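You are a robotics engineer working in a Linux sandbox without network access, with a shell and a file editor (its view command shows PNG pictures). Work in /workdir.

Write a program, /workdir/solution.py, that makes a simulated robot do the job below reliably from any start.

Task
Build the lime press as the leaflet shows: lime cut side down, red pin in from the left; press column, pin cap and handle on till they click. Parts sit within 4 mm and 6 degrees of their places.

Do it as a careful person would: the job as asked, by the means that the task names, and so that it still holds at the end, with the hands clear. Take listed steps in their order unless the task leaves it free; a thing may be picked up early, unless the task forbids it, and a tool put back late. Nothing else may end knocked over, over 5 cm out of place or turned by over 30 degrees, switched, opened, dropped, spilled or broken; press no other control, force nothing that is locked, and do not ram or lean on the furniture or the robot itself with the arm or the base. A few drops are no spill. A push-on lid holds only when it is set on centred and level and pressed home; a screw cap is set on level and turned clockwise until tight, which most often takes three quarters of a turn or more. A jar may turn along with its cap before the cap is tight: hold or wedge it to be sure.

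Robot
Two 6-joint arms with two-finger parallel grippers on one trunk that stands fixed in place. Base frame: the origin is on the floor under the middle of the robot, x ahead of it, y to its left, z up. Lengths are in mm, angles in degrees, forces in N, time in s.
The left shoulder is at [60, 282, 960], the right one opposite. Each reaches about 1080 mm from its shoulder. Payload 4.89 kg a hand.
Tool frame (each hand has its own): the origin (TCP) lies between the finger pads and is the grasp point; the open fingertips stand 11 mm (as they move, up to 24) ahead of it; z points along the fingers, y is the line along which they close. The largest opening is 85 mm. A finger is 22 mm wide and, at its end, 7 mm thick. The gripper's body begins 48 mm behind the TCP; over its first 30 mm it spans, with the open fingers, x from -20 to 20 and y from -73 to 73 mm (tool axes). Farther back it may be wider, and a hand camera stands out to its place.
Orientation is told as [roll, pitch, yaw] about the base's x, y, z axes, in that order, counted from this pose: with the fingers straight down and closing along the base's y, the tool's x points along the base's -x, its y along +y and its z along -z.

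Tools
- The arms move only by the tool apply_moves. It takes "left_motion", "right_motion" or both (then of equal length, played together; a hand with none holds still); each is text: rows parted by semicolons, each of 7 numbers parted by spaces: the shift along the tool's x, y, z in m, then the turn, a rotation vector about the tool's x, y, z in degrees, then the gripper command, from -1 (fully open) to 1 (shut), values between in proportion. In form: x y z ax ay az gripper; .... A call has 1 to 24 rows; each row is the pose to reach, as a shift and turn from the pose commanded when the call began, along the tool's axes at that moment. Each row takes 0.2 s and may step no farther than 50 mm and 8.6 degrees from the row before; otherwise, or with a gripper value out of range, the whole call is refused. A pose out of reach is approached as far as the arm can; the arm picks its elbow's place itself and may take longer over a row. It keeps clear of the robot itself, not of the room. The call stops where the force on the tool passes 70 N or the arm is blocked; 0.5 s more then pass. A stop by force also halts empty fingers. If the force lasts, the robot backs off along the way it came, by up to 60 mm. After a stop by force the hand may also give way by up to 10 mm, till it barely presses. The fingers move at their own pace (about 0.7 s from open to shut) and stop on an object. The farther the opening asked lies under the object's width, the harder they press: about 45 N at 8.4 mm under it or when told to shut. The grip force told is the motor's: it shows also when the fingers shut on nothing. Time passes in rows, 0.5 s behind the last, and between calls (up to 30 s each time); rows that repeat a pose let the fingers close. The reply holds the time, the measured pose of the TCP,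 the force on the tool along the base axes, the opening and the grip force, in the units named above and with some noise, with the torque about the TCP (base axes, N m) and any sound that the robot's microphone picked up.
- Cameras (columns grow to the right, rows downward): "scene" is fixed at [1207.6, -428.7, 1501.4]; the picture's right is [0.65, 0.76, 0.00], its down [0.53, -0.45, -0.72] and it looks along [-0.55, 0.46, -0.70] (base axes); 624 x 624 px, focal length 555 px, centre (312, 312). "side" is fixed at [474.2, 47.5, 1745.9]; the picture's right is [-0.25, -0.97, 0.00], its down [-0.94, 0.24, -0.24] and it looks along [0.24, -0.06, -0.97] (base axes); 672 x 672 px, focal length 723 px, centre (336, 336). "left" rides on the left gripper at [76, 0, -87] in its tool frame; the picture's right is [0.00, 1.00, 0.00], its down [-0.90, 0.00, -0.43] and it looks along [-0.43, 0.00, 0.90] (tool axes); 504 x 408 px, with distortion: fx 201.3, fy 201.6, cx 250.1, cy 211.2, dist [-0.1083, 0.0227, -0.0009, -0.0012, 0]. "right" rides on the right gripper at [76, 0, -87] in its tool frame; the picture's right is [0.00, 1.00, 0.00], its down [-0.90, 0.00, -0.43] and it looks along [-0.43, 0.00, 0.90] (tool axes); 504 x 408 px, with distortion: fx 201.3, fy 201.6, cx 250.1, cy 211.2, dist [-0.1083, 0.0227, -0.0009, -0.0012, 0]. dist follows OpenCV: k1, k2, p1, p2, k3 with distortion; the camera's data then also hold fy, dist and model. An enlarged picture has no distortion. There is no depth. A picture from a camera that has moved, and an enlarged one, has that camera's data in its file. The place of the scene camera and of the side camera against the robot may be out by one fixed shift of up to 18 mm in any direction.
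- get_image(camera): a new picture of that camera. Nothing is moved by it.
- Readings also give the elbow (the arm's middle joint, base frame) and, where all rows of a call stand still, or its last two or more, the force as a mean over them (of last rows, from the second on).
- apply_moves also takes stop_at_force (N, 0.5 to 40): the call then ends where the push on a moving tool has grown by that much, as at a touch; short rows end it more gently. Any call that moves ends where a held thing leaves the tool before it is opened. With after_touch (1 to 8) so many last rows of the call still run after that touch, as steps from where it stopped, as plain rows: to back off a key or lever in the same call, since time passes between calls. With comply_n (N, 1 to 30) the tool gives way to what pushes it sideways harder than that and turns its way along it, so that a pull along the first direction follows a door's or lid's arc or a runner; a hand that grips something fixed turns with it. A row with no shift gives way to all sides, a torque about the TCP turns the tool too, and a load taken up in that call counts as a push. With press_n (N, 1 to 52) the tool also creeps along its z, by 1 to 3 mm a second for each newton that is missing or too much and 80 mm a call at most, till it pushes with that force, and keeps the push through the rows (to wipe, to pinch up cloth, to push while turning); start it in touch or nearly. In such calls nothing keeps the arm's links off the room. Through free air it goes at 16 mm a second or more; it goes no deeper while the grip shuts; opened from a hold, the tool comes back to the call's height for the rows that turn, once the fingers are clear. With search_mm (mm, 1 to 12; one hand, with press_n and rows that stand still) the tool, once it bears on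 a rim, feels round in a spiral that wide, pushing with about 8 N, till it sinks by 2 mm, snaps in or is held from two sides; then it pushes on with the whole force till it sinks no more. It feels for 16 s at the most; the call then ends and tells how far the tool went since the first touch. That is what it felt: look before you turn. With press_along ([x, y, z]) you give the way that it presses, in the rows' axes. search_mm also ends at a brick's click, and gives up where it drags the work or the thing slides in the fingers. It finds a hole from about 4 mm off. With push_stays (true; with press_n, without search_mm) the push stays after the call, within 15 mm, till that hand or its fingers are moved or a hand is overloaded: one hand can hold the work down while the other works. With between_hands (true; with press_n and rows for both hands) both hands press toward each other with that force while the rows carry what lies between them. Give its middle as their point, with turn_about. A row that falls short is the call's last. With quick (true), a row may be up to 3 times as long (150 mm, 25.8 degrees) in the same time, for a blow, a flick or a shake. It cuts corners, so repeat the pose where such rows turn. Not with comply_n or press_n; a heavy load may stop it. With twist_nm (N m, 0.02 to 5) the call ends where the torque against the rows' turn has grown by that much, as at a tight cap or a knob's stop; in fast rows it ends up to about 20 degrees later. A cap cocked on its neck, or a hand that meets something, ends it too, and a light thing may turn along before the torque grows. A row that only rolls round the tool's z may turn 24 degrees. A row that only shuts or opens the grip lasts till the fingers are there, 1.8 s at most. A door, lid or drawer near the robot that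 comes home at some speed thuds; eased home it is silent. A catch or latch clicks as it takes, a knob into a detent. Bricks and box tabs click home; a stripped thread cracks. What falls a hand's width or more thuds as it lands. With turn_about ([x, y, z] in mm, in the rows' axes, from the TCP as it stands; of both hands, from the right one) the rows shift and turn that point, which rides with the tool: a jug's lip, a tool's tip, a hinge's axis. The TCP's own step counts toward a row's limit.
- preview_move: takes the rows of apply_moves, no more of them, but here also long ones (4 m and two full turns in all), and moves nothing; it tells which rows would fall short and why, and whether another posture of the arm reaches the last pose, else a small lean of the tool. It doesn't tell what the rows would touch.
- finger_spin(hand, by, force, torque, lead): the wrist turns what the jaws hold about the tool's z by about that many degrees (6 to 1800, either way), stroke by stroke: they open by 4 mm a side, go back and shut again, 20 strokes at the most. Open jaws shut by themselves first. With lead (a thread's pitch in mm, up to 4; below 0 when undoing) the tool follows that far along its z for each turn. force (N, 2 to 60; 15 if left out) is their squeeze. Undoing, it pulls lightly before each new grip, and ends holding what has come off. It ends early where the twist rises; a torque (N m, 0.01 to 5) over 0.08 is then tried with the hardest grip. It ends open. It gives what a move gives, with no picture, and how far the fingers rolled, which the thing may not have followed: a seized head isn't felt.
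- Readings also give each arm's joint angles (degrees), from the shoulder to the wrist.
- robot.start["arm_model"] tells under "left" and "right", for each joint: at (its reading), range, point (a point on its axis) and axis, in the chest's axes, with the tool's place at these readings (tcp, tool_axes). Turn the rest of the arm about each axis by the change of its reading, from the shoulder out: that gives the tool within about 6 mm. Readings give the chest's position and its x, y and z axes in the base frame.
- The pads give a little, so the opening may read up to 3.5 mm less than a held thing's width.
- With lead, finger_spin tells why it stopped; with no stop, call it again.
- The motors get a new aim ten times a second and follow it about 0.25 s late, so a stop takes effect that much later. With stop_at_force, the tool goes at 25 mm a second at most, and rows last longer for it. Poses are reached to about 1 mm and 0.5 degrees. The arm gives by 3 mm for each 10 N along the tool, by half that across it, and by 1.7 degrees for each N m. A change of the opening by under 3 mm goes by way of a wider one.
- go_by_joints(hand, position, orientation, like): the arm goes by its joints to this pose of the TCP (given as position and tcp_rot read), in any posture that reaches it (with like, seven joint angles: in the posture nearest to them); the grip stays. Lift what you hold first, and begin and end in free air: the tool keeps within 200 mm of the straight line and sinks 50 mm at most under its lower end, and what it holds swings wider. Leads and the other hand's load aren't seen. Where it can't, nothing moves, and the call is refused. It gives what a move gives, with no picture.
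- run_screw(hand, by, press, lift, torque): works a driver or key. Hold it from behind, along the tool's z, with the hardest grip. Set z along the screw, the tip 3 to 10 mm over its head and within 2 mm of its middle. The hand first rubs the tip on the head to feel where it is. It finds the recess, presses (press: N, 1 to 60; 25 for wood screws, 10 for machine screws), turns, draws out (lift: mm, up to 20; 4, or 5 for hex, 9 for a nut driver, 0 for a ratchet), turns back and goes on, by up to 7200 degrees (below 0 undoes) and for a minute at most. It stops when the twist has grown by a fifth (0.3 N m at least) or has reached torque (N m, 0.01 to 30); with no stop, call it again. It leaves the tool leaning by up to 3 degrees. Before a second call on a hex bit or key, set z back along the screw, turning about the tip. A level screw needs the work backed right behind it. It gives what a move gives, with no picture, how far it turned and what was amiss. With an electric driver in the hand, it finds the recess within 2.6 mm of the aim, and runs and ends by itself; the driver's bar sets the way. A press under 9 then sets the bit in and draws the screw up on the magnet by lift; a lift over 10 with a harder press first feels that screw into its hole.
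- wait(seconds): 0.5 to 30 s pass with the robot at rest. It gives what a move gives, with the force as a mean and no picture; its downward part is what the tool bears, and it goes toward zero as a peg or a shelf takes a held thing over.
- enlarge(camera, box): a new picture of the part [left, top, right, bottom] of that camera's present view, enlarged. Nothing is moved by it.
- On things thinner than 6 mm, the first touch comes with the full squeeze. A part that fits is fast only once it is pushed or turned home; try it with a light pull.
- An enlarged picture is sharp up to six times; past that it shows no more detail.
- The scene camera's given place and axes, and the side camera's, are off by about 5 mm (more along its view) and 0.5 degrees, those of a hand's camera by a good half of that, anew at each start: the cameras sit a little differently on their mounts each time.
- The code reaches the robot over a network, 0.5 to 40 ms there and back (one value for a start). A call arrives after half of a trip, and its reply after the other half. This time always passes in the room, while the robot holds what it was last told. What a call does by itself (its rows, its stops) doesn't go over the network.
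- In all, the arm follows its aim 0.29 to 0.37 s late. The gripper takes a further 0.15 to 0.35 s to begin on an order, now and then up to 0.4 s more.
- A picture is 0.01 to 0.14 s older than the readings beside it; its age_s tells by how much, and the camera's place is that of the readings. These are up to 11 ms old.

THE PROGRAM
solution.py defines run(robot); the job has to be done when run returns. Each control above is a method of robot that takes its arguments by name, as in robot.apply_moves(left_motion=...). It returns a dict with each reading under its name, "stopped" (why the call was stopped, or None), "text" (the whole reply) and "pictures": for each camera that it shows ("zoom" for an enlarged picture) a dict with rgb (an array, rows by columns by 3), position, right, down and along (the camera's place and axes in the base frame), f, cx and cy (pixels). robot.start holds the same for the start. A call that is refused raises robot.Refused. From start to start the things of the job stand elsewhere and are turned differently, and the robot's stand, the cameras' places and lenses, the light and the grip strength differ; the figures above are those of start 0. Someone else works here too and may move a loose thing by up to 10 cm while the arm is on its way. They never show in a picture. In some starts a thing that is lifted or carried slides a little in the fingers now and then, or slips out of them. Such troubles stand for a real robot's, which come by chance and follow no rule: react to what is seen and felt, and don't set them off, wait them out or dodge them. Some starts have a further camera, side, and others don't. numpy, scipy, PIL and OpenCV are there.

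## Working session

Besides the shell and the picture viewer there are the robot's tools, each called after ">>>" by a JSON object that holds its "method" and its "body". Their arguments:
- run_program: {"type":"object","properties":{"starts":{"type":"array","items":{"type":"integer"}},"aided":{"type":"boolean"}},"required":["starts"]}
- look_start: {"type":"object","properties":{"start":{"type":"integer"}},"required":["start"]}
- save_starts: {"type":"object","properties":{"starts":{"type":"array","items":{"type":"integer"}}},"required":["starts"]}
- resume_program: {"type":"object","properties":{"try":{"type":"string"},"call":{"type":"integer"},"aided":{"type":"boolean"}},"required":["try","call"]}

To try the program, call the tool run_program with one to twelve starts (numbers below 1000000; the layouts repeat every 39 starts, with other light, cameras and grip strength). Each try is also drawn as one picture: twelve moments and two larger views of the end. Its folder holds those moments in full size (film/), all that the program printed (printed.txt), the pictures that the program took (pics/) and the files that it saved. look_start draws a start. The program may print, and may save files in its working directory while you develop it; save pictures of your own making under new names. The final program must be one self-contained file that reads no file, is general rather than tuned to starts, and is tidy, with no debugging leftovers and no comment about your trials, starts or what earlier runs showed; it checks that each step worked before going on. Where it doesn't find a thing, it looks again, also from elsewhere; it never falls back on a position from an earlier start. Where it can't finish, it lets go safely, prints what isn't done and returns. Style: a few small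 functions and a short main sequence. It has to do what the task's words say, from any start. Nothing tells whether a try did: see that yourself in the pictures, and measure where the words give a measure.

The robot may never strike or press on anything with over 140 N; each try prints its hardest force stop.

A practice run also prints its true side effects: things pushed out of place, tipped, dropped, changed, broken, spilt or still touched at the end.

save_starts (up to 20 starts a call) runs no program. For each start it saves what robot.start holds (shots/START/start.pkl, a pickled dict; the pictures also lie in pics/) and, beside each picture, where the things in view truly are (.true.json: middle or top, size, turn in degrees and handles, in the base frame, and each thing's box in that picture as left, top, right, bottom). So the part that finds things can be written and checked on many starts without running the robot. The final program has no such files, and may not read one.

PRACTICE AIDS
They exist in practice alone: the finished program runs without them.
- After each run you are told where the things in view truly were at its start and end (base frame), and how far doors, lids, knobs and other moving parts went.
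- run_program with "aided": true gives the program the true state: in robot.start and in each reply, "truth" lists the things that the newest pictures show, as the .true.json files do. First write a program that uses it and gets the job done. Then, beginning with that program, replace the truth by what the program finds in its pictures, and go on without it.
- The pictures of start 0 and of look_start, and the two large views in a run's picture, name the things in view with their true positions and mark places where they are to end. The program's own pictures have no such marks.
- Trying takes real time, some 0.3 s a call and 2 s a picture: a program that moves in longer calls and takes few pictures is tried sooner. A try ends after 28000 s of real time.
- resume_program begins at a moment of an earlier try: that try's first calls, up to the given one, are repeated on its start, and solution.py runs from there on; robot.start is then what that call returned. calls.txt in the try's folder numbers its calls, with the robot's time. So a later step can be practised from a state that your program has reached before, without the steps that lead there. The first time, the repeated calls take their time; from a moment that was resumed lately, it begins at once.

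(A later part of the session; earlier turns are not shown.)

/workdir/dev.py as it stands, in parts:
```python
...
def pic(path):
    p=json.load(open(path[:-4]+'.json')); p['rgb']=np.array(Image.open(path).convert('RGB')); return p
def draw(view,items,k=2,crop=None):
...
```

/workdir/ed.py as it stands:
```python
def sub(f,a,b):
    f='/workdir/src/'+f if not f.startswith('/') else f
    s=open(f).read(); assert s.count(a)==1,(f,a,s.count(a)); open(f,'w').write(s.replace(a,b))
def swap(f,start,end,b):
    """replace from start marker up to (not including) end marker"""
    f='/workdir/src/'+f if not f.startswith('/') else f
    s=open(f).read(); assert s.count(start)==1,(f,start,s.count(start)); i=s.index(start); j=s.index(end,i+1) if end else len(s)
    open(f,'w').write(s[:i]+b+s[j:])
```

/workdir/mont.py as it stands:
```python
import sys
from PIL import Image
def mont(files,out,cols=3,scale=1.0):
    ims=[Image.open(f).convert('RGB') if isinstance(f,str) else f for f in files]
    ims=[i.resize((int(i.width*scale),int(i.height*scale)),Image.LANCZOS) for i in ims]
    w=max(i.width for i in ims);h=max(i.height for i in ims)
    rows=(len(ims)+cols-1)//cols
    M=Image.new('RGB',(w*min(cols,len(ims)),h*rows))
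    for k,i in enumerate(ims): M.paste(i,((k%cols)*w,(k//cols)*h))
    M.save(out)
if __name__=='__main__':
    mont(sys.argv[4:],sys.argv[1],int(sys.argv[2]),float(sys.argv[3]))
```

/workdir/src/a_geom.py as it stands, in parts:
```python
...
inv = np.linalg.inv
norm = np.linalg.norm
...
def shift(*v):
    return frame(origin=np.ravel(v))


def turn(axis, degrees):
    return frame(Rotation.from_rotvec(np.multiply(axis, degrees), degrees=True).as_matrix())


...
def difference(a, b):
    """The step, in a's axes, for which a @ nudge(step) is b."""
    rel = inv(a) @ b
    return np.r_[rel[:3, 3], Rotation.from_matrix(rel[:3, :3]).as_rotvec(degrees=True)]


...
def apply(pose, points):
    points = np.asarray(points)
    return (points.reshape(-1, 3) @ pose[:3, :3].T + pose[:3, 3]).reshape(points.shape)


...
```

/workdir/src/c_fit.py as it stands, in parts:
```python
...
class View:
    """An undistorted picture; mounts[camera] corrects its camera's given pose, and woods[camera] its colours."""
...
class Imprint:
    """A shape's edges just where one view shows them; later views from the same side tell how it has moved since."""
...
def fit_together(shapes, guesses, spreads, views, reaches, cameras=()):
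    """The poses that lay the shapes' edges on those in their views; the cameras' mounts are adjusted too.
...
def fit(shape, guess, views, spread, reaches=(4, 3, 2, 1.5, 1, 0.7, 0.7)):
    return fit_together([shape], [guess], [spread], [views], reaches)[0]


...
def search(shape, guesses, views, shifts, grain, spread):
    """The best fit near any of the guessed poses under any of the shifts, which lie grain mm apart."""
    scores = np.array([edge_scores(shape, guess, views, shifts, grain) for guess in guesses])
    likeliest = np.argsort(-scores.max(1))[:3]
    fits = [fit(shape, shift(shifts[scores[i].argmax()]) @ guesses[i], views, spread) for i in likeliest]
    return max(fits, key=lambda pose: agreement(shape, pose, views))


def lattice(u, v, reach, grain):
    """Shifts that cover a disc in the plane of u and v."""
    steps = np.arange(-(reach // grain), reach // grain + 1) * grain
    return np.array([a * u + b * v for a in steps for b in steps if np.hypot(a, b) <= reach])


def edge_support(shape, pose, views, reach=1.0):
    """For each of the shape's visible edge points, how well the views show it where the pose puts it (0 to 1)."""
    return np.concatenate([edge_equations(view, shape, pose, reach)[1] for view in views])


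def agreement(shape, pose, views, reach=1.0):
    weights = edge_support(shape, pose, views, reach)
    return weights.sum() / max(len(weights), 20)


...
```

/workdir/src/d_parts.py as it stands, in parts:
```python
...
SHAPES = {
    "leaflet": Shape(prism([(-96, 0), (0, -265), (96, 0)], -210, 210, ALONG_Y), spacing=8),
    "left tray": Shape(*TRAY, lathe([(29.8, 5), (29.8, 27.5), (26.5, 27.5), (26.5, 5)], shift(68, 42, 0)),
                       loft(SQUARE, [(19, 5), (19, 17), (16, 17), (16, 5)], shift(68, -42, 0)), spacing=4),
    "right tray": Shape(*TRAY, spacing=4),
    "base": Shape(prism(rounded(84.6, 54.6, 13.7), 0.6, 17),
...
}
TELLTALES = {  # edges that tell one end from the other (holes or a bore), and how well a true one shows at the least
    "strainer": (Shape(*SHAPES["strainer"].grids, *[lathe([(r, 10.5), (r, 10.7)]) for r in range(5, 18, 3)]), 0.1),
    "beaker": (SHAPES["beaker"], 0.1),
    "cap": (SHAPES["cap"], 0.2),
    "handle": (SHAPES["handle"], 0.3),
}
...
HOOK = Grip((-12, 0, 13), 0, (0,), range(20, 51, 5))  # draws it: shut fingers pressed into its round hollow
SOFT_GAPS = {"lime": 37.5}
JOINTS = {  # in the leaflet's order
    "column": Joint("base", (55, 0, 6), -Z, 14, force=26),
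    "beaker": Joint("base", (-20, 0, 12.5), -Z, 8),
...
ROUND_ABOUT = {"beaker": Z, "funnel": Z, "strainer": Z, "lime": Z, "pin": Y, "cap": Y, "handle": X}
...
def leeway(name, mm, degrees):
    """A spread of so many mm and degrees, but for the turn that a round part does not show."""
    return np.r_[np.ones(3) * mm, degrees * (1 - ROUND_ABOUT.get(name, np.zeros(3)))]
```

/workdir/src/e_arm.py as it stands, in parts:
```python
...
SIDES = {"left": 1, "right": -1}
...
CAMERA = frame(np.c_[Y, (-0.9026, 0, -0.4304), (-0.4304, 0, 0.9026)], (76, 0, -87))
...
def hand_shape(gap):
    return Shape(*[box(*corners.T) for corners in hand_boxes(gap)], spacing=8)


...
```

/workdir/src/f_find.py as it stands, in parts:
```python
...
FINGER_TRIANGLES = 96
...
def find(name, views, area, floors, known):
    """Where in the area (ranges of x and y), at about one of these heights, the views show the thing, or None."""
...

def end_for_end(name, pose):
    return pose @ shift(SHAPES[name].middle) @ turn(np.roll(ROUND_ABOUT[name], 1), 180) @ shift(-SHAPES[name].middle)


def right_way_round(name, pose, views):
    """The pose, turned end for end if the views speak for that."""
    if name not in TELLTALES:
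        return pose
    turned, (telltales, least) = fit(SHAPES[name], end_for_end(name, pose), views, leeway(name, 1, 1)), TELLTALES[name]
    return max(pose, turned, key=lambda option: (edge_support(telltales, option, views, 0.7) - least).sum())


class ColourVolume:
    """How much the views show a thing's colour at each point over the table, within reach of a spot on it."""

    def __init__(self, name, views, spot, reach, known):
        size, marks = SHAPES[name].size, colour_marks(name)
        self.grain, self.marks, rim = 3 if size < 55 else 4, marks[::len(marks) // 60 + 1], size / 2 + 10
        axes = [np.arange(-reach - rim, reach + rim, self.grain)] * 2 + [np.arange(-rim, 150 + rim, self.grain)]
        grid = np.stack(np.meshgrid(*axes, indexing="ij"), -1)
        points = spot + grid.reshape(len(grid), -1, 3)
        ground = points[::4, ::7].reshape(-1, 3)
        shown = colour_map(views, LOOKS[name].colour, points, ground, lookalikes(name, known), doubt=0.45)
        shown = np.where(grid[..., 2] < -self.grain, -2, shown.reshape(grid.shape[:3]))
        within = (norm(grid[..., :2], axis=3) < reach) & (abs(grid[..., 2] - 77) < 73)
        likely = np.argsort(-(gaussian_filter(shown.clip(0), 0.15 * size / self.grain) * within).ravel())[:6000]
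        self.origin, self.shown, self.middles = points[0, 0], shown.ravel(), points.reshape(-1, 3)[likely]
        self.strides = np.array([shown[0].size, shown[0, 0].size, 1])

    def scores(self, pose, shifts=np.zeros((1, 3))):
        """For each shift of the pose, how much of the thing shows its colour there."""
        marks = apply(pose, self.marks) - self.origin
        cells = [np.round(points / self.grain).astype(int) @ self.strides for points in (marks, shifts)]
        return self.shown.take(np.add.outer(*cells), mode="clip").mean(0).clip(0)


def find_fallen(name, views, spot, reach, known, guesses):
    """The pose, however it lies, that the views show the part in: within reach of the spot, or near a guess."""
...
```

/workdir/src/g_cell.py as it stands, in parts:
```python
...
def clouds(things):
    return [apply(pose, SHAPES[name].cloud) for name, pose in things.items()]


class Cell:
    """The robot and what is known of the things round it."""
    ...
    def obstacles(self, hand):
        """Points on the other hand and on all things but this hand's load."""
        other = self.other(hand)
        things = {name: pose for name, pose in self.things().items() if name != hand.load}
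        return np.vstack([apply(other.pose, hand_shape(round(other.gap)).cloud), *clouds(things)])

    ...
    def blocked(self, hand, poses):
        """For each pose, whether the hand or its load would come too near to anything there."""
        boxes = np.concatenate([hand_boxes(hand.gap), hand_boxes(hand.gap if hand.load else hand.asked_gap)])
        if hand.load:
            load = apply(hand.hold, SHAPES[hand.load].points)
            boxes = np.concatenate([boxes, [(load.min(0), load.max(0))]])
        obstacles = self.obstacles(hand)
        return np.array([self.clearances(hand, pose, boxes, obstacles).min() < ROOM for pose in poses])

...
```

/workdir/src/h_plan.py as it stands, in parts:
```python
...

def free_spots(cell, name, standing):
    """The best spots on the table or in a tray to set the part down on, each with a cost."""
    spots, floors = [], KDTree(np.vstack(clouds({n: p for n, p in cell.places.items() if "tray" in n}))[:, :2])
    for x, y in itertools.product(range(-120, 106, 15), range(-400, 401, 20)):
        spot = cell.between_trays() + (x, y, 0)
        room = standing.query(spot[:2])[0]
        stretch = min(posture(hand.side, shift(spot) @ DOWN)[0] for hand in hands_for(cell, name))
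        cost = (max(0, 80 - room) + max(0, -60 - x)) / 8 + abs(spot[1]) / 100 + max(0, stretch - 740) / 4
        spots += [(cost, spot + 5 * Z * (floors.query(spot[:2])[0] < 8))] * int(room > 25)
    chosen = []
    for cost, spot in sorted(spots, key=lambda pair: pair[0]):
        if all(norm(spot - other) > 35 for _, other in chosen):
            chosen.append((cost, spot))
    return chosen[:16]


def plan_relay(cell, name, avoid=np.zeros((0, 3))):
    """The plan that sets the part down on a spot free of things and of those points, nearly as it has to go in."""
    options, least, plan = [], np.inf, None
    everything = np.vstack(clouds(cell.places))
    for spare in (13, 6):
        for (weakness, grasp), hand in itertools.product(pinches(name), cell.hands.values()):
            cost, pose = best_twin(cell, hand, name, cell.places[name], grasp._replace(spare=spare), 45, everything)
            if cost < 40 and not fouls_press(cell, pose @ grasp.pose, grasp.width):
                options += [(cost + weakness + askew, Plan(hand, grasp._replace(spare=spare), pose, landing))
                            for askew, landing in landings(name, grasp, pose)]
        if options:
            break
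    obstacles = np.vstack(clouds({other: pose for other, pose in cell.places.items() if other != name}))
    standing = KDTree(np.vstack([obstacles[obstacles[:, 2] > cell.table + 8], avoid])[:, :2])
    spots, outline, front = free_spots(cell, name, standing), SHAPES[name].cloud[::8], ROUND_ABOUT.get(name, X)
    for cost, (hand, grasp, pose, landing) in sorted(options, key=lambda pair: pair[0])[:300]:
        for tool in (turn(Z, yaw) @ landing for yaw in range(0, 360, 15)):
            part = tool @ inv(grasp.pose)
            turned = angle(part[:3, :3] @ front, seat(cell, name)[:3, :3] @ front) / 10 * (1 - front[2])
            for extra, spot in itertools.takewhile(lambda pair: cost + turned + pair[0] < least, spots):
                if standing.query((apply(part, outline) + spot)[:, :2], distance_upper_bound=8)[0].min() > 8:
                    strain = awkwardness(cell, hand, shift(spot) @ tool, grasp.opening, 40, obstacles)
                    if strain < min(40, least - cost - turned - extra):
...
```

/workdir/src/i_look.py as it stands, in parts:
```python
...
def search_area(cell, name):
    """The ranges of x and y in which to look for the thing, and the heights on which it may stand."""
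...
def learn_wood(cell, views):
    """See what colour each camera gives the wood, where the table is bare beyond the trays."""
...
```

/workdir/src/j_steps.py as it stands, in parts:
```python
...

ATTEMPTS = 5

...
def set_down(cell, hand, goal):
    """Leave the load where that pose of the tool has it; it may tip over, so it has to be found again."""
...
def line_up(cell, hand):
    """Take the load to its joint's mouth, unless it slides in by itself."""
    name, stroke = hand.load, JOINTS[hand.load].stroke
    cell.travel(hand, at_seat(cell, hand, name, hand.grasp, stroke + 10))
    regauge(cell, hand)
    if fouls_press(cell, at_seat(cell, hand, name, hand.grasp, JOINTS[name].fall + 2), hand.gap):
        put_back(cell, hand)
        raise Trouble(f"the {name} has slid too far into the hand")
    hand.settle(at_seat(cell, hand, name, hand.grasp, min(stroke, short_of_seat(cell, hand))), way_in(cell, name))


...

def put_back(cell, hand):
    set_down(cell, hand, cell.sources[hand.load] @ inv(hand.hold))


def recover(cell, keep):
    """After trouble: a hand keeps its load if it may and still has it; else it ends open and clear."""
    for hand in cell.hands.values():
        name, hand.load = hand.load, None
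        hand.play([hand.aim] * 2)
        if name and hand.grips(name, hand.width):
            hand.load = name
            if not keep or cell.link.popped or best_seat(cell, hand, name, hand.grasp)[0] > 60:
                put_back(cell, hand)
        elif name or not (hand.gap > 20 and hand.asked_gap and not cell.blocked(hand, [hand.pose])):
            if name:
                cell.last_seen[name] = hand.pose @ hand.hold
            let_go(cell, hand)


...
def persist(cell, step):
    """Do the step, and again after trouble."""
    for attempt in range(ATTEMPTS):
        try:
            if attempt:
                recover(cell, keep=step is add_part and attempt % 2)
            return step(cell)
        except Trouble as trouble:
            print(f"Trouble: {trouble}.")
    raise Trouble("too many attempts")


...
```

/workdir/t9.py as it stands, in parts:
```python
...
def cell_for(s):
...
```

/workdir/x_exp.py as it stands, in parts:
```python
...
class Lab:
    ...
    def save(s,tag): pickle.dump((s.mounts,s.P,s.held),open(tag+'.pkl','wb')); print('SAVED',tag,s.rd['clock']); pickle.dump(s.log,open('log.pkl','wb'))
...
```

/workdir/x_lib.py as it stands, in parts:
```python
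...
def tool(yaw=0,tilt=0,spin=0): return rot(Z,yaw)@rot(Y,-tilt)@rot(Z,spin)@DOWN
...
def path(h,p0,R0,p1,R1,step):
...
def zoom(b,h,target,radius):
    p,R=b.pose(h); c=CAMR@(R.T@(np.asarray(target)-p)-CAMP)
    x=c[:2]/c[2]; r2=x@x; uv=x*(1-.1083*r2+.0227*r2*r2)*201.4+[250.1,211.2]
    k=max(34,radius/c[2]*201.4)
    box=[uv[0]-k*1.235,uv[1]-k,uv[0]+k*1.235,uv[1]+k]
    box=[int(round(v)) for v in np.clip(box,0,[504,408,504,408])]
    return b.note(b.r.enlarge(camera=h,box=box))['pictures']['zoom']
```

```bash
cd /workdir && cat > pm.py <<'EOF'
import sys,glob,os
from PIL import Image,ImageDraw
run,a,b=sys.argv[1],int(sys.argv[2]),int(sys.argv[3]); cols=int(sys.argv[4]) if len(sys.argv)>4 else 4
fs=sorted((int(os.path.basename(f).split('_')[0]),f) for f in glob.glob(f'runs/{run}/pics/*zoom.png'))
fs=[(n,f) for n,f in fs if a<=n<=b]; W=1500//cols; H=W*408//504
im=Image.new('RGB',(W*cols,H*((len(fs)+cols-1)//cols)))
for i,(n,f) in enumerate(fs):
    t=Image.open(f).convert('RGB').resize((W,H)); ImageDraw.Draw(t).text((4,4),str(n),fill=(255,255,0)); im.paste(t,(i%cols*W,i//cols*H))
im.save('v/pm.png'); print(len(fs))
EOF
python3 pm.py 046_start397 54 135 3; ls runs/046_start397/pics | grep png | cut -d_ -f1 | sort -n | tr '\n' ' ' | cut -c1-900
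```

```text
9
000 000 000 000 003 004 005 006 010 011 012 013 017 018 019 020 026 028 031 033 036 040 043 045 048 050 054 057 059 062 064 069 073 133 135 139 140 141 142 145 146 147 148 152 153 154 155 169 171 174 176 178 182 184 186 188 191 195 197 199 201 203 207 209 211 214 216 220 222 224 226 229 231 233 236 239 241 243 245 249 251 253 255 257 261 263 265 267 269 273 275 277 279 281 283 286 289 291 293 295 297 301 303 305 307 309 312 315 317 319 321 325 327 329 331 333 335 337 340 343 345 347 349 352 354 357 359 361 364 366 368 370 372 376 378 380 382 384 386 388 391 394 396 398 400 403 405 407 410 412 415 417 419 421 423 427 429 433 435 437 439 441 444 446 449 451 453 456 458 460 462 464 468 470 472 474 476 479 481 483 485 487 490 492 495 497 499 501 503 506 508 511 513 515 518 520 522 524 526 529 531 534 536 538 540 542 545 547 549 551 553 556 559 561 563 565 568 570 572 574 576 579 581 584 586 
```

View /workdir/v/pm.png

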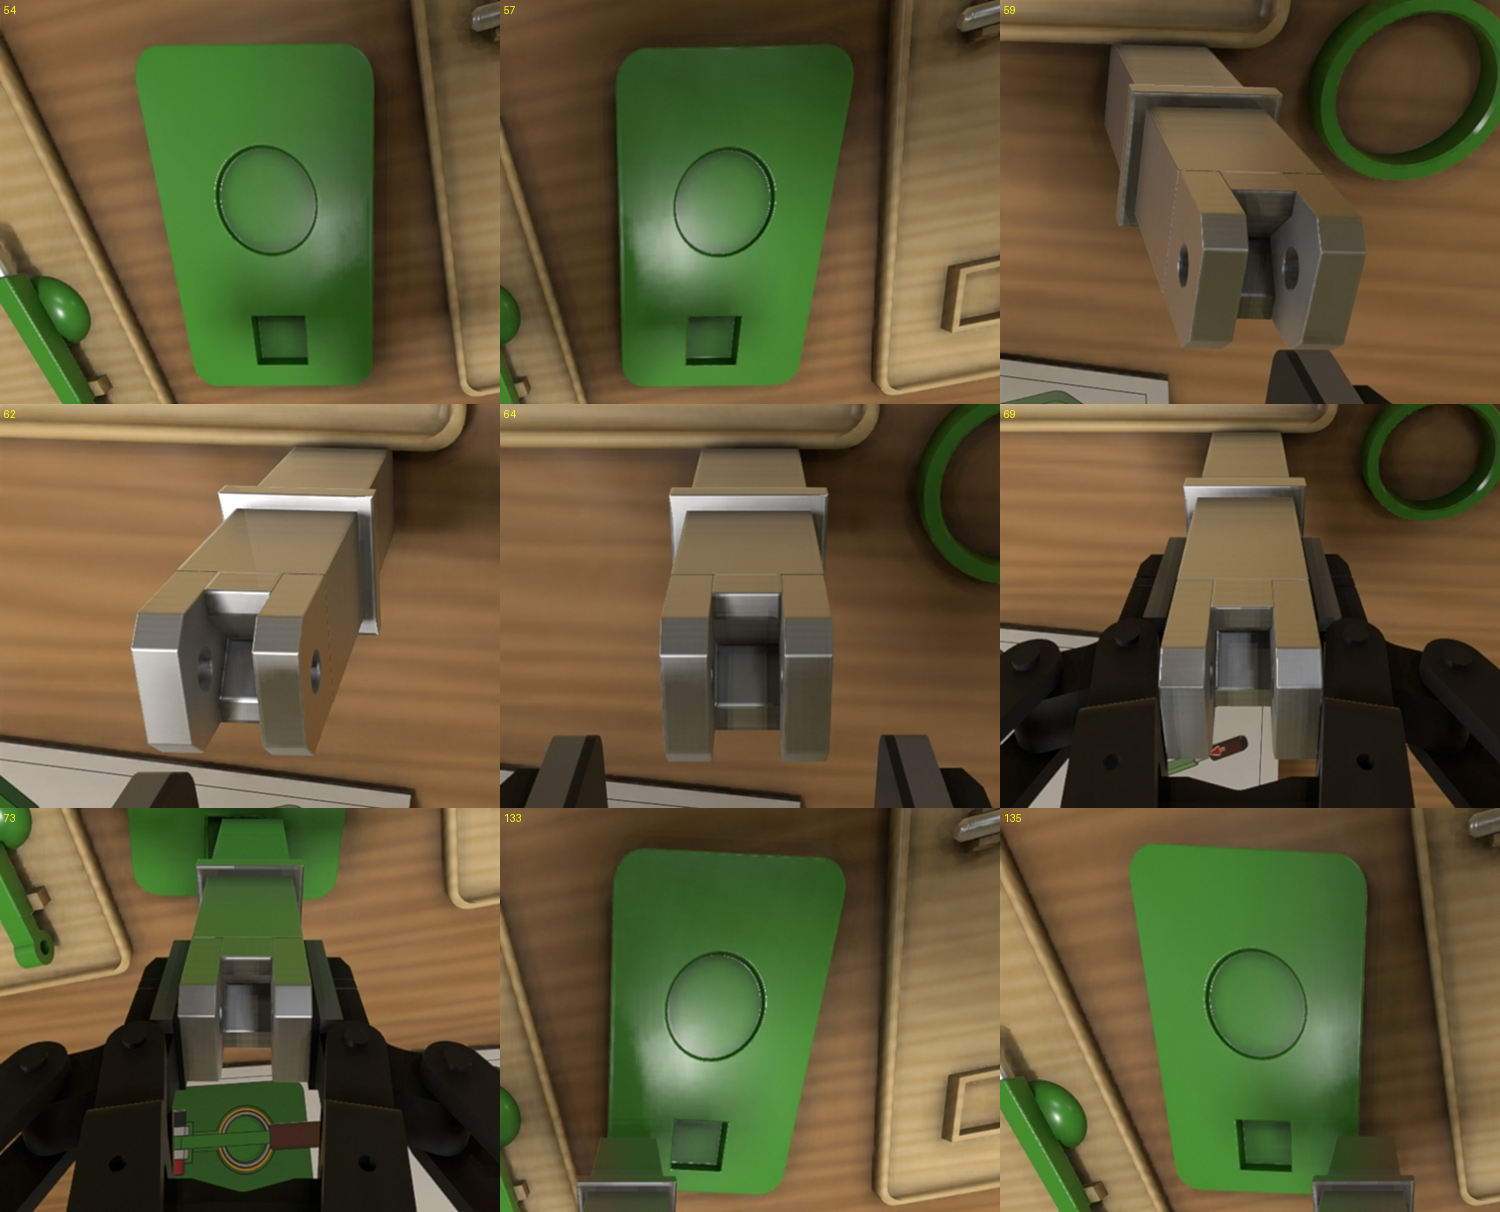

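```bash
cd /workdir && python3 pm.py 046_start397 169 270 7
```

```text
42
```

View /workdir/v/pm.png

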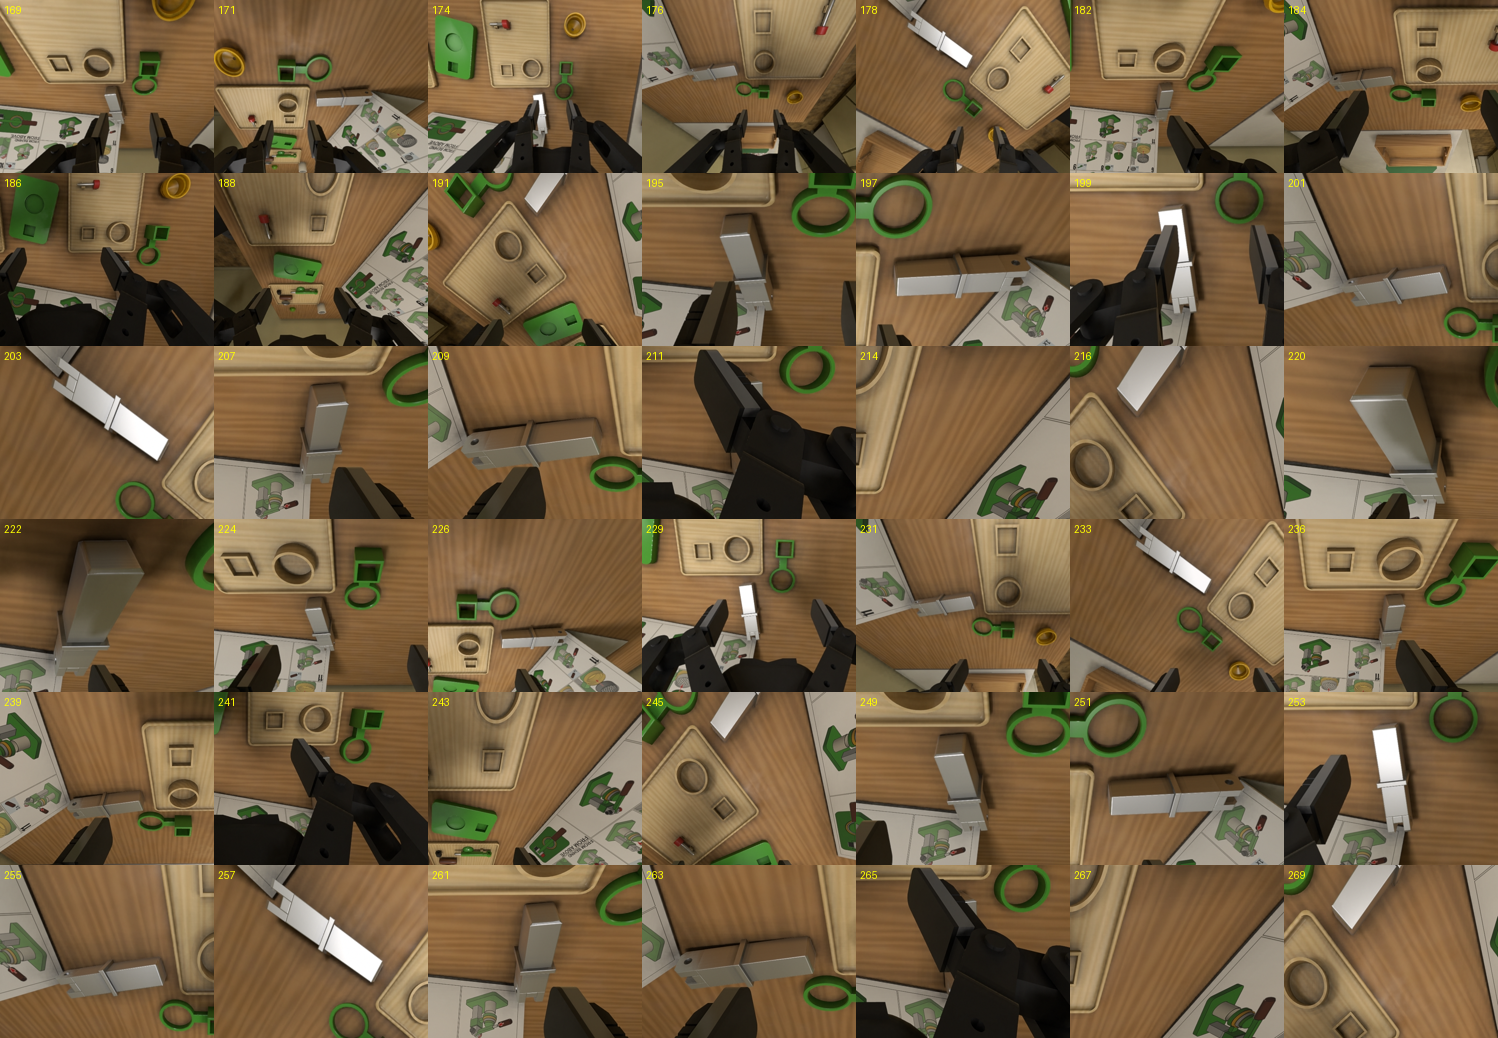

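```bash
cd /workdir && cat runs/046_start397/pics/220_zoom.json; cat > rp.py <<'EOF'
from dev import *
import dev
class R: start={k:v for s in SIDES for k,v in {s+'_position':[360,285*SIDES[s],1100],s+'_tcp_rot':[0,0,0],s+'_finger_gap':85}.items()}
def vw(c,run,n,side,gap=85):
    p=pic(f'runs/{run}/pics/{n:03d}_zoom.png'); v=View(side,p,c.mounts,c.woods)
    v.tool=v.given@inv(CAMERA); v.screens=apply(v.tool,hand_shape(gap).triangles[:FINGER_TRIANGLES]); return v
def calib(c,run,left,right,base):
    views=[vw(c,run,n,'left') for n in left]+[vw(c,run,n,'right') for n in right]
    base,=fit_together([SHAPES["base"]], [base], [(10, 10, 15, 0, 0, 5)], [views], (14, 12, 10, 8, 6, 4, 3, 2, 1.5, 1, 1, 0.7, 0.7, 0.7), SIDES)
    c.places['base']=base; c.table=base[2,3]; return base
EOF
cat > /tmp/c.py <<'EOF'
from rp import *
c=Cell(R); run='046_start397'
base=calib(c,run,(26,28,31,33,36),(40,43,45,48,50),shift(673,-31,740)@turn(Z,-12)); print(base[:3,3],c.mounts)
S=SHAPES['column']
col=fit(S,shift(807,221,740),[vw(c,run,n,'left') for n in (59,62)],leeway('column',4,4)); print('col',col[:3,3])
v=vw(c,run,69,'left',30); held=fit(S,col,[v],leeway('column',.7,.5)); hold=inv(v.tool)@held; imp=Imprint(S,held,v)
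w=vw(c,run,73,'left',30); h=w.tool@hold
pads=w.tool@shift(0,0,10)
slid=search(imp,[pads@turn(Y,a)@inv(pads)@h for a in range(-24,25,3)],[w],np.outer(np.arange(-40,11),Z),1.5,leeway('column',1,2))
print('slid',difference(h,slid),agreement(imp,slid,[w]),'foot z',slid[2,3])
w.screens=np.concatenate([w.screens,apply(slid,S.triangles)])
b=search(SHAPES['base'],[base],[w],lattice(X,Y,16,2),2,leeway('base',(4,4,.3),np.array([.1,.1,3]))); print('base in 73',difference(base,b),agreement(SHAPES['base'],b,[w]),agreement(SHAPES['base'],base,[w]))
for n in (133,135):
    u=vw(c,run,n,'left',30); hh=u.tool@inv(w.tool)@slid; p=u.tool@shift(0,0,10)
    s=search(imp,[p@turn(Y,a)@inv(p)@hh for a in range(-12,13,3)],[u],np.outer(np.arange(-10,11),Z),1.5,leeway('column',1,2)); print(n,difference(hh,s),agreement(imp,s,[u]))
V=[vw(c,run,n,'left') for n in (195,197,199,201,203)]+[vw(c,run,n,'right') for n in (207,209,211,214,216)]
close=[vw(c,run,n,'left') for n in (220,222)]
ims=[]
for roll in (0,90):
    g=shift(884,228,759)@turn(Z,7)@turn(Y,90)@turn(Z,roll)@shift(0,0,-72)
    p=fit(S,g,V,leeway('column',6,15),(6,5,4,3,3,2,2,1.5,1,1)); q=search(S,[p],close,lattice(X,Y,10,2),2,leeway('column',4,4))
    print(roll,apply(p,S.middle),p[2,:3],agreement(S,p,V),[round(agreement(S,p,[v]),2) for v in V],'close',difference(p,q),[round(agreement(S,x,[v]),2) for x in (p,q) for v in close])
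    ims+=[draw(v,[(S,q)],1) for v in close]
im=Image.new('RGB',(1008,816)); [im.paste(t,(i%2*504,i//2*408)) for i,t in enumerate(ims)]; im.save('v/pm.png')
EOF
PYTHONPATH=.:$PYTHONPATH python3 /tmp/c.py; echo; cat runs/04[0-3]*/log.txt runs/03[6-9]*/log.txt | grep " held " | python3 -c "
import sys,re
o=[]
for l in sys.stdin:
    m=re.findall(r'\[([^\]]*)\]',l)
    if len(m)==3:
        a,b,s=[[float(x) for x in t.split()] for t in m]
        if s[1]>s[0]+0.06: o.append((round((b[0]**2+b[2]**2)**.5),l.split()[2]))
print(sorted(o))"
```

```text
{"position": [742.2, 260.8, 849.3], "right": [-0.1113, 0.9938, 0.0059], "down": [0.5159, 0.0527, 0.855], "along": [0.8494, 0.0983, -0.5185], "f": 468.3, "cx": 453.5, "cy": 276.0, "age_s": 0.049}[672.66 -31.44 740.27] {'left': array([ 2.06,  0.35, -5.53, -0.16, -0.42,  0.57]), 'right': array([ 1.66,  2.61,  4.71, -0.15, -0.28,  0.76])}
col [808.71 220.19 739.55]
slid [ -0.22   0.53 -19.91   0.28   0.08  -0.13] 0.5293755150798564 foot z 757.0717339242696
base in 73 [ 0.64 -6.3   0.    0.    0.   -1.59] 0.5788610161426282 0.11712566579437707
133 [ 0.15 -0.15  4.08  0.4  -0.1   0.11] 0.4068292925370155
135 [0.39 0.1  3.95 0.05 0.23 0.  ] 0.34334995675009805
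0 [884.92 226.55 759.14] [-1.    0.    0.06] 0.42778774764826166 [np.float64(0.46), np.float64(0.51), np.float64(0.38), np.float64(0.41), np.float64(0.5), np.float64(0.45), np.float64(0.36), np.float64(0.12), np.float64(0.0), np.float64(0.41)] close [-0.09  0.54  2.05 -0.11  0.18  0.17] [np.float64(0.4), np.float64(0.34), np.float64(0.61), np.float64(0.54)]
90 [885.06 226.56 759.01] [0.   1.   0.06] 0.3824576767275131 [np.float64(0.43), np.float64(0.42), np.float64(0.34), np.float64(0.39), np.float64(0.48), np.float64(0.41), np.float64(0.28), np.float64(0.1), np.float64(0.0), np.float64(0.41)] close [0.53 0.19 1.89 0.32 0.11 0.12] [np.float64(0.36), np.float64(0.32), np.float64(0.55), np.float64(0.5)]

[(0, 'bracket'), (0, 'cap'), (0, 'cap'), (0, 'cap'), (0, 'column'), (0, 'column'), (0, 'column'), (0, 'funnel'), (0, 'funnel'), (0, 'funnel'), (0, 'funnel'), (0, 'funnel'), (0, 'funnel'), (0, 'handle'), (0, 'handle'), (0, 'lime'), (0, 'lime'), (0, 'lime'), (0, 'lime'), (0, 'lime'), (0, 'pin'), (0, 'pin'), (0, 'pin'), (0, 'pin'), (0, 'pin'), (0, 'strainer'), (1, 'beaker'), (1, 'beaker'), (1, 'beaker'), (1, 'bracket'), (1, 'bracket'), (1, 'cap'), (1, 'cap'), (1, 'cap'), (1, 'cap'), (1, 'cap'), (1, 'column'), (1, 'column'), (1, 'column'), (1, 'funnel'), (1, 'funnel'), (1, 'funnel'), (1, 'funnel'), (1, 'funnel'), (1, 'handle'), (1, 'lever'), (1, 'lever'), (1, 'lime'), (1, 'lime'), (1, 'lime'), (1, 'lime'), (1, 'lime'), (1, 'pin'), (1, 'strainer'), (1, 'strainer'), (2, 'bracket'), (2, 'bracket'), (2, 'bracket'), (2, 'bracket'), (2, 'bracket'), (2, 'funnel'), (2, 'handle'), (2, 'lever'), (2, 'lever'), (2, 'lime'), (2, 'strainer'), (3, 'funnel'), (3, 'funnel'), (3, 'funnel'), (3, 'lime'), (4, 'beaker'), (4, 'beaker'), (4, 'lever'), (4, 'lime'), (4, 'lime'), (5, 'column'), (5, 'lime'),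 (6, 'lime'), (8, 'beaker'), (12, 'column'), (19, 'beaker'), (19, 'column'), (24, 'column')]
```

View /workdir/v/pm.png

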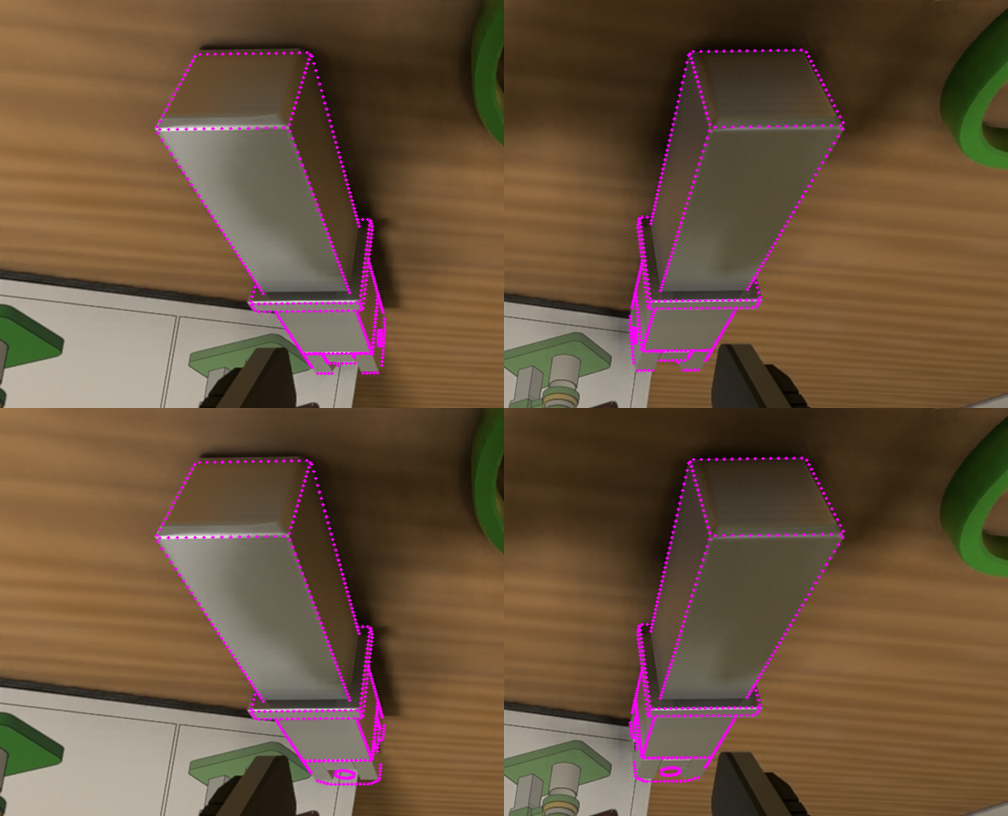

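```bash
cd /workdir && cat > /tmp/d.py <<'EOF'
from rp import *
import t9,time
c=Cell(R); run='046_start397'
c.places=t9.cell_for(7).places; c.places.pop('column')
base=calib(c,run,(26,28,31,33,36),(40,43,45,48,50),shift(673,-31,740)@turn(Z,-12))
sv=[vw(c,run,n,s) for k in (3,10,17) for n,s in zip(range(k,k+4),('left','left','right','right'))]
learn_wood(c,sv); c.places['leaflet']=find('leaflet',sv,*search_area(c,'leaflet'),{'base':base})
S=SHAPES['column']; pose=shift(808,220,740)
for reach,L,Rr in ((150,(169,171,174,176,178),(182,184,186,188,191)),(56,(195,197,199,201,203),(207,209,211,214,216))):
    V=[vw(c,run,n,'left') for n in L]+[vw(c,run,n,'right') for n in Rr]
    pose=find_fallen('column',V,np.r_[apply(pose,S.middle)[:2],740],reach,c.places,[pose])
    print(apply(pose,S.middle),'axis',pose[:3,2],'x',pose[:3,0],agreement(S,pose,V))
c.places['column']=pose; dev.LOG=print
try: plan_relay(c,'column')
except Trouble as e: print(e)
EOF
PYTHONPATH=.:$PYTHONPATH python3 /tmp/d.py
cat > /tmp/p.py <<'EOF'
from ed import *
sub('d_parts.py','''    "beaker": (SHAPES["beaker"], 0.1),
''','''    "beaker": (SHAPES["beaker"], 0.1),
    "column": (SHAPES["column"], 0.3),
''')
sub('d_parts.py','# edges that tell one end from the other (holes or a bore), and how well a true one shows at the least','# edges that tell one end from the other, and how well a true one shows at the least')
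swap('f_find.py','def end_for_end','class ColourVolume','''def end_for_end(name, pose):
    middle = SHAPES[name].middle
    return pose @ shift(middle) @ turn(np.roll(ROUND_ABOUT.get(name, Z), 1), 180) @ shift(-middle)


def right_way_round(name, pose, views):
    """The pose, turned end for end or onto another flank if the views speak for that."""
    if name not in TELLTALES:
        return pose
    turned, (telltales, least) = [end_for_end(name, pose)], TELLTALES[name]
    if name not in ROUND_ABOUT:
        turned += [option @ turn(Z, 90) for option in (pose, *turned)]
    options = [pose] + [fit(SHAPES[name], option, views, leeway(name, 1, 1)) for option in turned]
    return max(options, key=lambda option: (edge_support(telltales, option, views, 0.7) - least).sum())


''')
EOF
python3 - < /tmp/p.py; PYTHONPATH=.:$PYTHONPATH python3 /tmp/d.py; cat mock.py; cat x_drop.py
```

```text
[884.71 226.72 759.03] axis [-0.99 -0.11 -0.06] x [ 0.11 -0.99 -0.01] 0.368581457312059
[884.48 226.56 759.06] axis [-0.99 -0.11 -0.06] x [ 0.11 -0.99 -0.  ] 0.3191092816250264
relay column left 29 w 30 lean 33 60 to [647.  185.  744.8] up [ 0. -0.  1.]
[884.86 226.63 759.  ] axis [0.99 0.11 0.06] x [ 0.06  0.01 -1.  ] 0.4642036568236896
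[884.97 226.55 759.14] axis [0.99 0.11 0.06] x [ 0.06  0.01 -1.  ] 0.4294626491634718
relay column left 115 w 30 lean 17 60 to [634.43 185.   747.39] up [-0.17  0.    0.98]
"""kinematic mock of fetch()/line_up for fallen parts: mock.py SEED0 SEED1 names..."""
from t9 import *
import dev,traceback
from scipy.spatial import ConvexHull
def fib(n):
    i=np.arange(n)+.5; z=1-2*i/n; a=i*2.399963; return np.c_[np.sqrt(1-z*z)*np.cos(a),np.sqrt(1-z*z)*np.sin(a),z]
_H={}
def tumble(n,p,rng):
    if n not in _H:
        t=SHAPES[n].triangles; ar=norm(np.cross(t[:,1]-t[:,0],t[:,2]-t[:,0]),axis=1); com=(t.mean(1)*ar[:,None]).sum(0)/ar.sum()
        pts=SHAPES[n].points; _H[n]=(pts[ConvexHull(pts).vertices]-com,com)
    V,com=_H[n]; R=p[:3,:3].copy(); R=Rotation.from_rotvec(rng.normal(0,0.03,3)).as_matrix()@R
    ring=[Rotation.from_rotvec(np.radians(1.5)*np.array([np.cos(a),np.sin(a),0])).as_matrix() for a in np.linspace(0,2*np.pi,24,endpoint=False)]
    h=lambda R:-(V@R[2]).min()
    for _ in range(200):
        c=min((Q@R for Q in ring),key=h)
        if h(c)>h(R)-2e-3: break
        R=c
    c=apply(p,com); return frame(R,np.r_[c[:2],745+h(R)]-R@com)
class Robot:
    def __init__(s,c): s.c=c; s.t=0; s.true={}; s.held=None; s.rng=None
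    def apply_moves(s,**k):
        side='left' if 'left_motion' in k else 'right'; h=s.c.hands[side]; p=s.c.link.aims[side]; s.t+=0.5+0.2*len(k[side+'_motion'].split(';'))
        gap=h.asked_gap
        if s.want and s.want[0]==side and gap<s.want[1]: gap=s.want[1]
        return {side+'_position':p[:3,3],side+'_tcp_rot':Rotation.from_matrix((p@inv(DOWN))[:3,:3]).as_euler('xyz',degrees=True),side+'_finger_gap':gap,side+'_ft_force':[0,0,0],'stopped':None,'text':''}
    def enlarge(s,**k): return {'pictures':{'zoom':None},'stopped':None,'text':''}
Cell.view=lambda *a,**k:None
def locate_(cell,hand,name,pose): cell.two_views(hand,name,pose); return True
dev.locate=locate_; dev.refresh=locate_; dev.confirm=dev.gauge=dev.regauge=lambda *a:None
dev.inspect=lambda c,h,n: c.two_views(h,n,h.aim)
dev.SAY=dev.TRUTH=lambda *a:None
_grab=dev.grab
def grab_(cell,hand,name,grasp):
    cell.link.robot.want=(hand.side,grasp.width-(2 if name=='lime' else 0)); _grab(cell,hand,name,grasp)
dev.grab=grab_
def study_(cell,name,pose):
    R=cell.link.robot; R.want=None; m=apply(pose,SHAPES[name].middle); views_round(cell,m,m[None]+np.eye(3),name)
    cell.places[name]=tumble(name,pose,R.rng) if R.started else pose; R.started=True; R.ups.append(cell.places[name][2,:3].round(1).tolist()); return True
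dev.study=study_
def one(a):
    n,seed=a; rng=np.random.default_rng(seed*31+len(n)); lay=int(rng.choice([0,6,9,15,18,21,24,36,17,28,8,5,33])); c=cell_for(lay)
    R=c.link.robot=Robot(c); R.rng=rng; R.want=None; R.started=False; R.ups=[]
    for m in JOINTS:
        if m==n: break
        c.places[m]=seat(c,m); c.built.append(m)
    p=tumble(n,frame(Rotation.random(random_state=seed).as_matrix()),rng); home=c.places.pop(n)
    pts=np.vstack(clouds(c.places)); pts=KDTree(pts[pts[:,2]>748][:,:2])
    for _ in range(900):
        s=rng.uniform(0,1); xy=s*c.places['base'][:2,3]+(1-s)*home[:2,3]+rng.normal(0,50,2); q=shift(*(xy-apply(p,SHAPES[n].middle)[:2]),0)@p
        if pts.query(apply(q,SHAPES[n].cloud[::9])[:,:2])[0].min()>4 and xy[0]>c.between_trays()[0]-150: break
    c.last_seen[n]=q; out=[f'{n} s{seed} L{lay} {xy.round()}:']; t0=time.process_time()
    def log(*a):
        if a[0]=='relay' and 'v' in sys.argv and not (out[-1][0]=='[' and R.logged==len(R.ups)): out.append(f'[{a[2][0]} {a[3]} w{a[5]} {a[7]}>{a[8]}]'); R.logged=len(R.ups)
    dev.LOG=log
    res='FAIL'
    for attempt in range(2):
        if len(R.ups)>4: break
        try:
            if attempt: R.want=None if not any(h.load for h in c.hands.values()) else R.want; recover(c,False)
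            h=fetch(c,n); line_up(c,h); res='ok'; break
        except Trouble as e: out.append('!'+str(e)+'@'+'/'.join(f.name for f in traceback.extract_tb(e.__traceback__)[2:-1]))
    return f'{res} '+' '.join(out)+f' {len(R.ups)-1} relays {R.ups[:6]} cpu{time.process_time()-t0:.0f}'
if __name__=='__main__':
    from multiprocessing import Pool
    for o in Pool(2).imap(one,[(n,i) for n in JOINTS if n in sys.argv for i in range(int(sys.argv[1]),int(sys.argv[2]))]): print(o,flush=True)

DEV['drops']={}
_play=Hand.play
def _dropping_play(self,poses,**o):
    d=DEV['drops']
    if self.load in d and not o:
        t0=DEV.setdefault(('t0',self.load),DEV['clock'])
        left=int((t0+d[self.load]-DEV['clock'])/0.2)
        if left<len(poses):
            name=self.load; left=max(left,0); d.pop(name); gap=self.asked_gap
            if left and (s:=_play(self,poses[:left])): return s
            self.load=None; self.asked_gap=min(85,self.gap+9); _play(self,(poses[left:]+poses[-1:]*3)[:3]); _play(self,[self.aim]*3); self.asked_gap=gap; _play(self,[self.aim]*2)
            self.load=name; self.link.robot.wait(seconds=2)
            t={t['name']:t for t in self.link.robot.get_image(camera='scene').get('truth',[])}.get(NAMES[name])
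            print('INJ',name,'t%.0f'%DEV['clock'],self.pose[:3,3].round(),'->',t and (t['centre'],t['yaw'],t['tilt']))
            raise Trouble('injected')
    return _play(self,poses,**o)
Hand.play=_dropping_play
_real=_run
def _run(robot):
    rng=np.random.default_rng(int(abs(np.sum(robot.start['pictures']['scene']['rgb'],dtype=np.int64))%100000))
    DEV['drops']={n:rng.uniform(1.5,7) for n in rng.choice(list(JOINTS),NDROPS,replace=False)}
    _real(robot)
NDROPS=3
```

```bash
cd /workdir && cat > /tmp/p.py <<'EOF'
from ed import *
sub('d_parts.py','''SOFT_GAPS = {"lime": 37.5}
''','''SOFT_GAPS = {"lime": 37.5}
SAGS = {"column": 22, "beaker": 14}  # the room that a tall part needs under it, should it slide down in the fingers
''')
sub('g_cell.py','''            load = apply(hand.hold, SHAPES[hand.load].points)
''','''            load = apply(hand.hold, SHAPES[hand.load].points)
            load = np.vstack([load, load - SAGS.get(hand.load, 0) * hand.pose[2, :3]])
''')
sub('j_steps.py','hand.grasp, stroke + 10))','hand.grasp, stroke + 10 + SAGS.get(name, 0)))')
swap('j_steps.py','def put_back','def recover','''def put_back(cell, hand):
    """Leave the load as it lay, but a little apart from whatever it nearly touched there."""
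    source, standing = cell.sources[hand.load], standing_round(cell, hand.load)
    outline = apply(source, SHAPES[hand.load].cloud[::4])
    aside = max(lattice(X, Y, 12, 3), key=lambda s: min(standing.query((outline + s)[:, :2])[0].min(), 9) - norm(s) / 4)
    set_down(cell, hand, shift(aside) @ source @ inv(hand.hold))


''')
sub('h_plan.py','''def free_spots(cell''','''def standing_round(cell, name, avoid=()):
    """The ground plan of the other things, as far as they rise from the table, and of the points to avoid."""
    points = np.vstack(clouds({other: pose for other, pose in cell.places.items() if other != name}))
    return KDTree(np.vstack([points[points[:, 2] > cell.table + 8], *avoid])[:, :2])


def free_spots(cell''')
sub('h_plan.py','def plan_relay(cell, name, avoid=np.zeros((0, 3))):','def plan_relay(cell, name, avoid=()):')
sub('h_plan.py','''    standing = KDTree(np.vstack([obstacles[obstacles[:, 2] > cell.table + 8], avoid])[:, :2])
''','''    standing = standing_round(cell, name, avoid)
''')
sub('j_steps.py','keep=step is add_part and attempt % 2','keep=step is add_part and attempt % 3')
sub('j_steps.py','ATTEMPTS = 5','ATTEMPTS = 6')
EOF
python3 - < /tmp/p.py
cat > gaps.py <<'EOF'
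import sys,glob,os,json
import numpy as np
# list picture numbers where a study (views_round) starts: wide pictures after calibration
for run in sys.argv[1:]:
    fs=sorted((int(os.path.basename(f).split('_')[0]),json.load(open(f))) for f in glob.glob(f'runs/{run}/pics/*zoom.json'))
    print(run,' '.join(f"{n}:{j['position'][2]:.0f}" for n,j in fs[22:]))
EOF
python3 gaps.py 046_start391 046_start400 046_start403 046_start405
```

```text
046_start391 54:915 57:914 60:860 78:924 81:924 85:949 87:949 89:981 92:980 94:981 99:910 102:940 116:885 118:886 121:890 123:892 125:905 130:860 133:891 142:912 145:912 150:1047 152:1047 155:933 157:931 160:933 164:888 169:1050 186:1035 188:1035 191:976 193:974 195:918 197:916 199:918 204:874 207:965 216:978 218:977 221:980 223:980 225:902 228:905 230:901 239:979 242:982 244:901 246:901 249:990 251:1000 254:1047 256:999 258:1030 261:992 263:1000 266:1049 268:1000 270:1032 274:990 276:999 278:1048 280:999 282:1031 285:991 288:1001 290:1049 292:1000 294:1032 296:980 299:981 301:901 303:899 305:900 309:855 312:969 322:989 324:989 326:984 328:984 330:899 332:901 334:903 339:856 342:973 350:997 352:997 354:1030 356:1029 358:952 361:913 363:914 367:869 370:1021 377:1027 379:1026 383:976 385:978 387:856 389:858 391:861 395:816 398:937 411:977 413:978 416:965 418:965 420:860 422:859 424:859 429:814 432:937 454:1000 456:999 458:907 460:905 462:907 466:862 469:977
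046_start400 54:963 57:964 59:1002 62:1002 64:1003 69:932 73:954 87:885 89:886 91:891 94:891 96:894 107:886 109:884 111:894 113:894 117:991 119:1000 122:1049 124:1001 126:1032 130:995 132:1001 135:1050 137:999 139:1032 143:990 145:1002 148:1050 150:1000 152:1032 156:991 158:999 160:1050 163:1001 165:1033 168:886 170:884 172:893 174:894 176:892 181:848 184:875 196:894 198:895 202:1023 204:1025 206:898 208:898 210:900 214:854 218:1013 229:1001 231:1002 233:949 235:950 238:926 240:931 242:929 246:884 249:940 258:952 260:952 264:955 266:954 268:875 270:875 272:871 276:828 280:942 288:962 290:961 292:970 294:972 296:883 299:885 301:881 305:836 308:960 318:986 320:986 322:1021 324:1020 326:901 328:903 330:902 334:856 338:1007 347:1015 349:1015 352:976 354:974 357:859 359:861 361:861 365:815 368:939 380:976 382:972 385:965 387:963 389:861 391:861 393:860 398:813 401:935 424:1000 426:998 428:908 430:906 432:907 436:860 440:977
046_start403 54:946 57:950 59:981 62:979 64:977 69:909 73:938 87:883 89:882 91:889 94:888 96:908 101:864 104:890 113:915 115:914 119:1009 121:1008 123:883 125:885 128:883 132:837 136:996 150:986 152:986 154:963 156:961 159:897 161:899 163:900 167:855 171:952 179:965 181:965 185:966 187:966 189:888 191:890 193:888 203:968 205:967 208:889 210:887 213:992 215:999 218:1047 220:999 222:1029 225:990 228:1000 230:1048 232:999 234:1029 238:990 240:998 242:1047 244:1000 247:1030 250:992 252:1000 254:1047 257:999 259:1030 262:970 264:969 266:884 269:884 271:886 275:842 278:957 290:978 292:977 295:985 297:984 300:898 302:895 304:895 308:850 311:974 319:996 321:996 324:1022 326:1022 328:947 330:899 332:898 337:855 340:1007 348:1012 350:1011 354:978 356:978 358:856 360:855 362:859 366:814 369:935 379:975 381:974 384:949 386:973 388:857 390:858 392:857 397:812 400:934 422:1001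 424:997 426:906 428:905 430:910 435:864 438:980
046_start405 54:979 57:980 59:1014 62:1012 64:1012 69:940 73:970 89:888 91:887 94:892 96:892 98:890 103:844 107:873 118:897 120:897 124:1039 126:1037 129:911 131:912 133:915 138:869 141:1028 152:1017 154:1018 158:975 160:976 162:914 164:915 166:915 178:974 180:973 182:914 184:914 187:991 189:999 191:1047 193:998 196:1032 199:991 201:1000 204:1049 206:1001 208:1033 211:948 213:948 215:928 217:928 219:928 224:885 227:938 240:950 242:951 244:981 246:978 248:904 250:902 252:900 257:855 260:971 272:989 274:991 276:986 278:985 280:898 282:896 285:896 289:851 292:974 304:996 306:997 308:1031 310:1030 312:962 314:914 316:915 321:870 324:1020 333:1024 335:1025 339:976 341:975 343:859 345:859 347:862 351:815 354:936 363:978 365:979 368:965 371:965 373:857 375:857 377:860 381:814 384:936 408:999 410:1000 412:905 414:906 416:906 420:861 423:977
```

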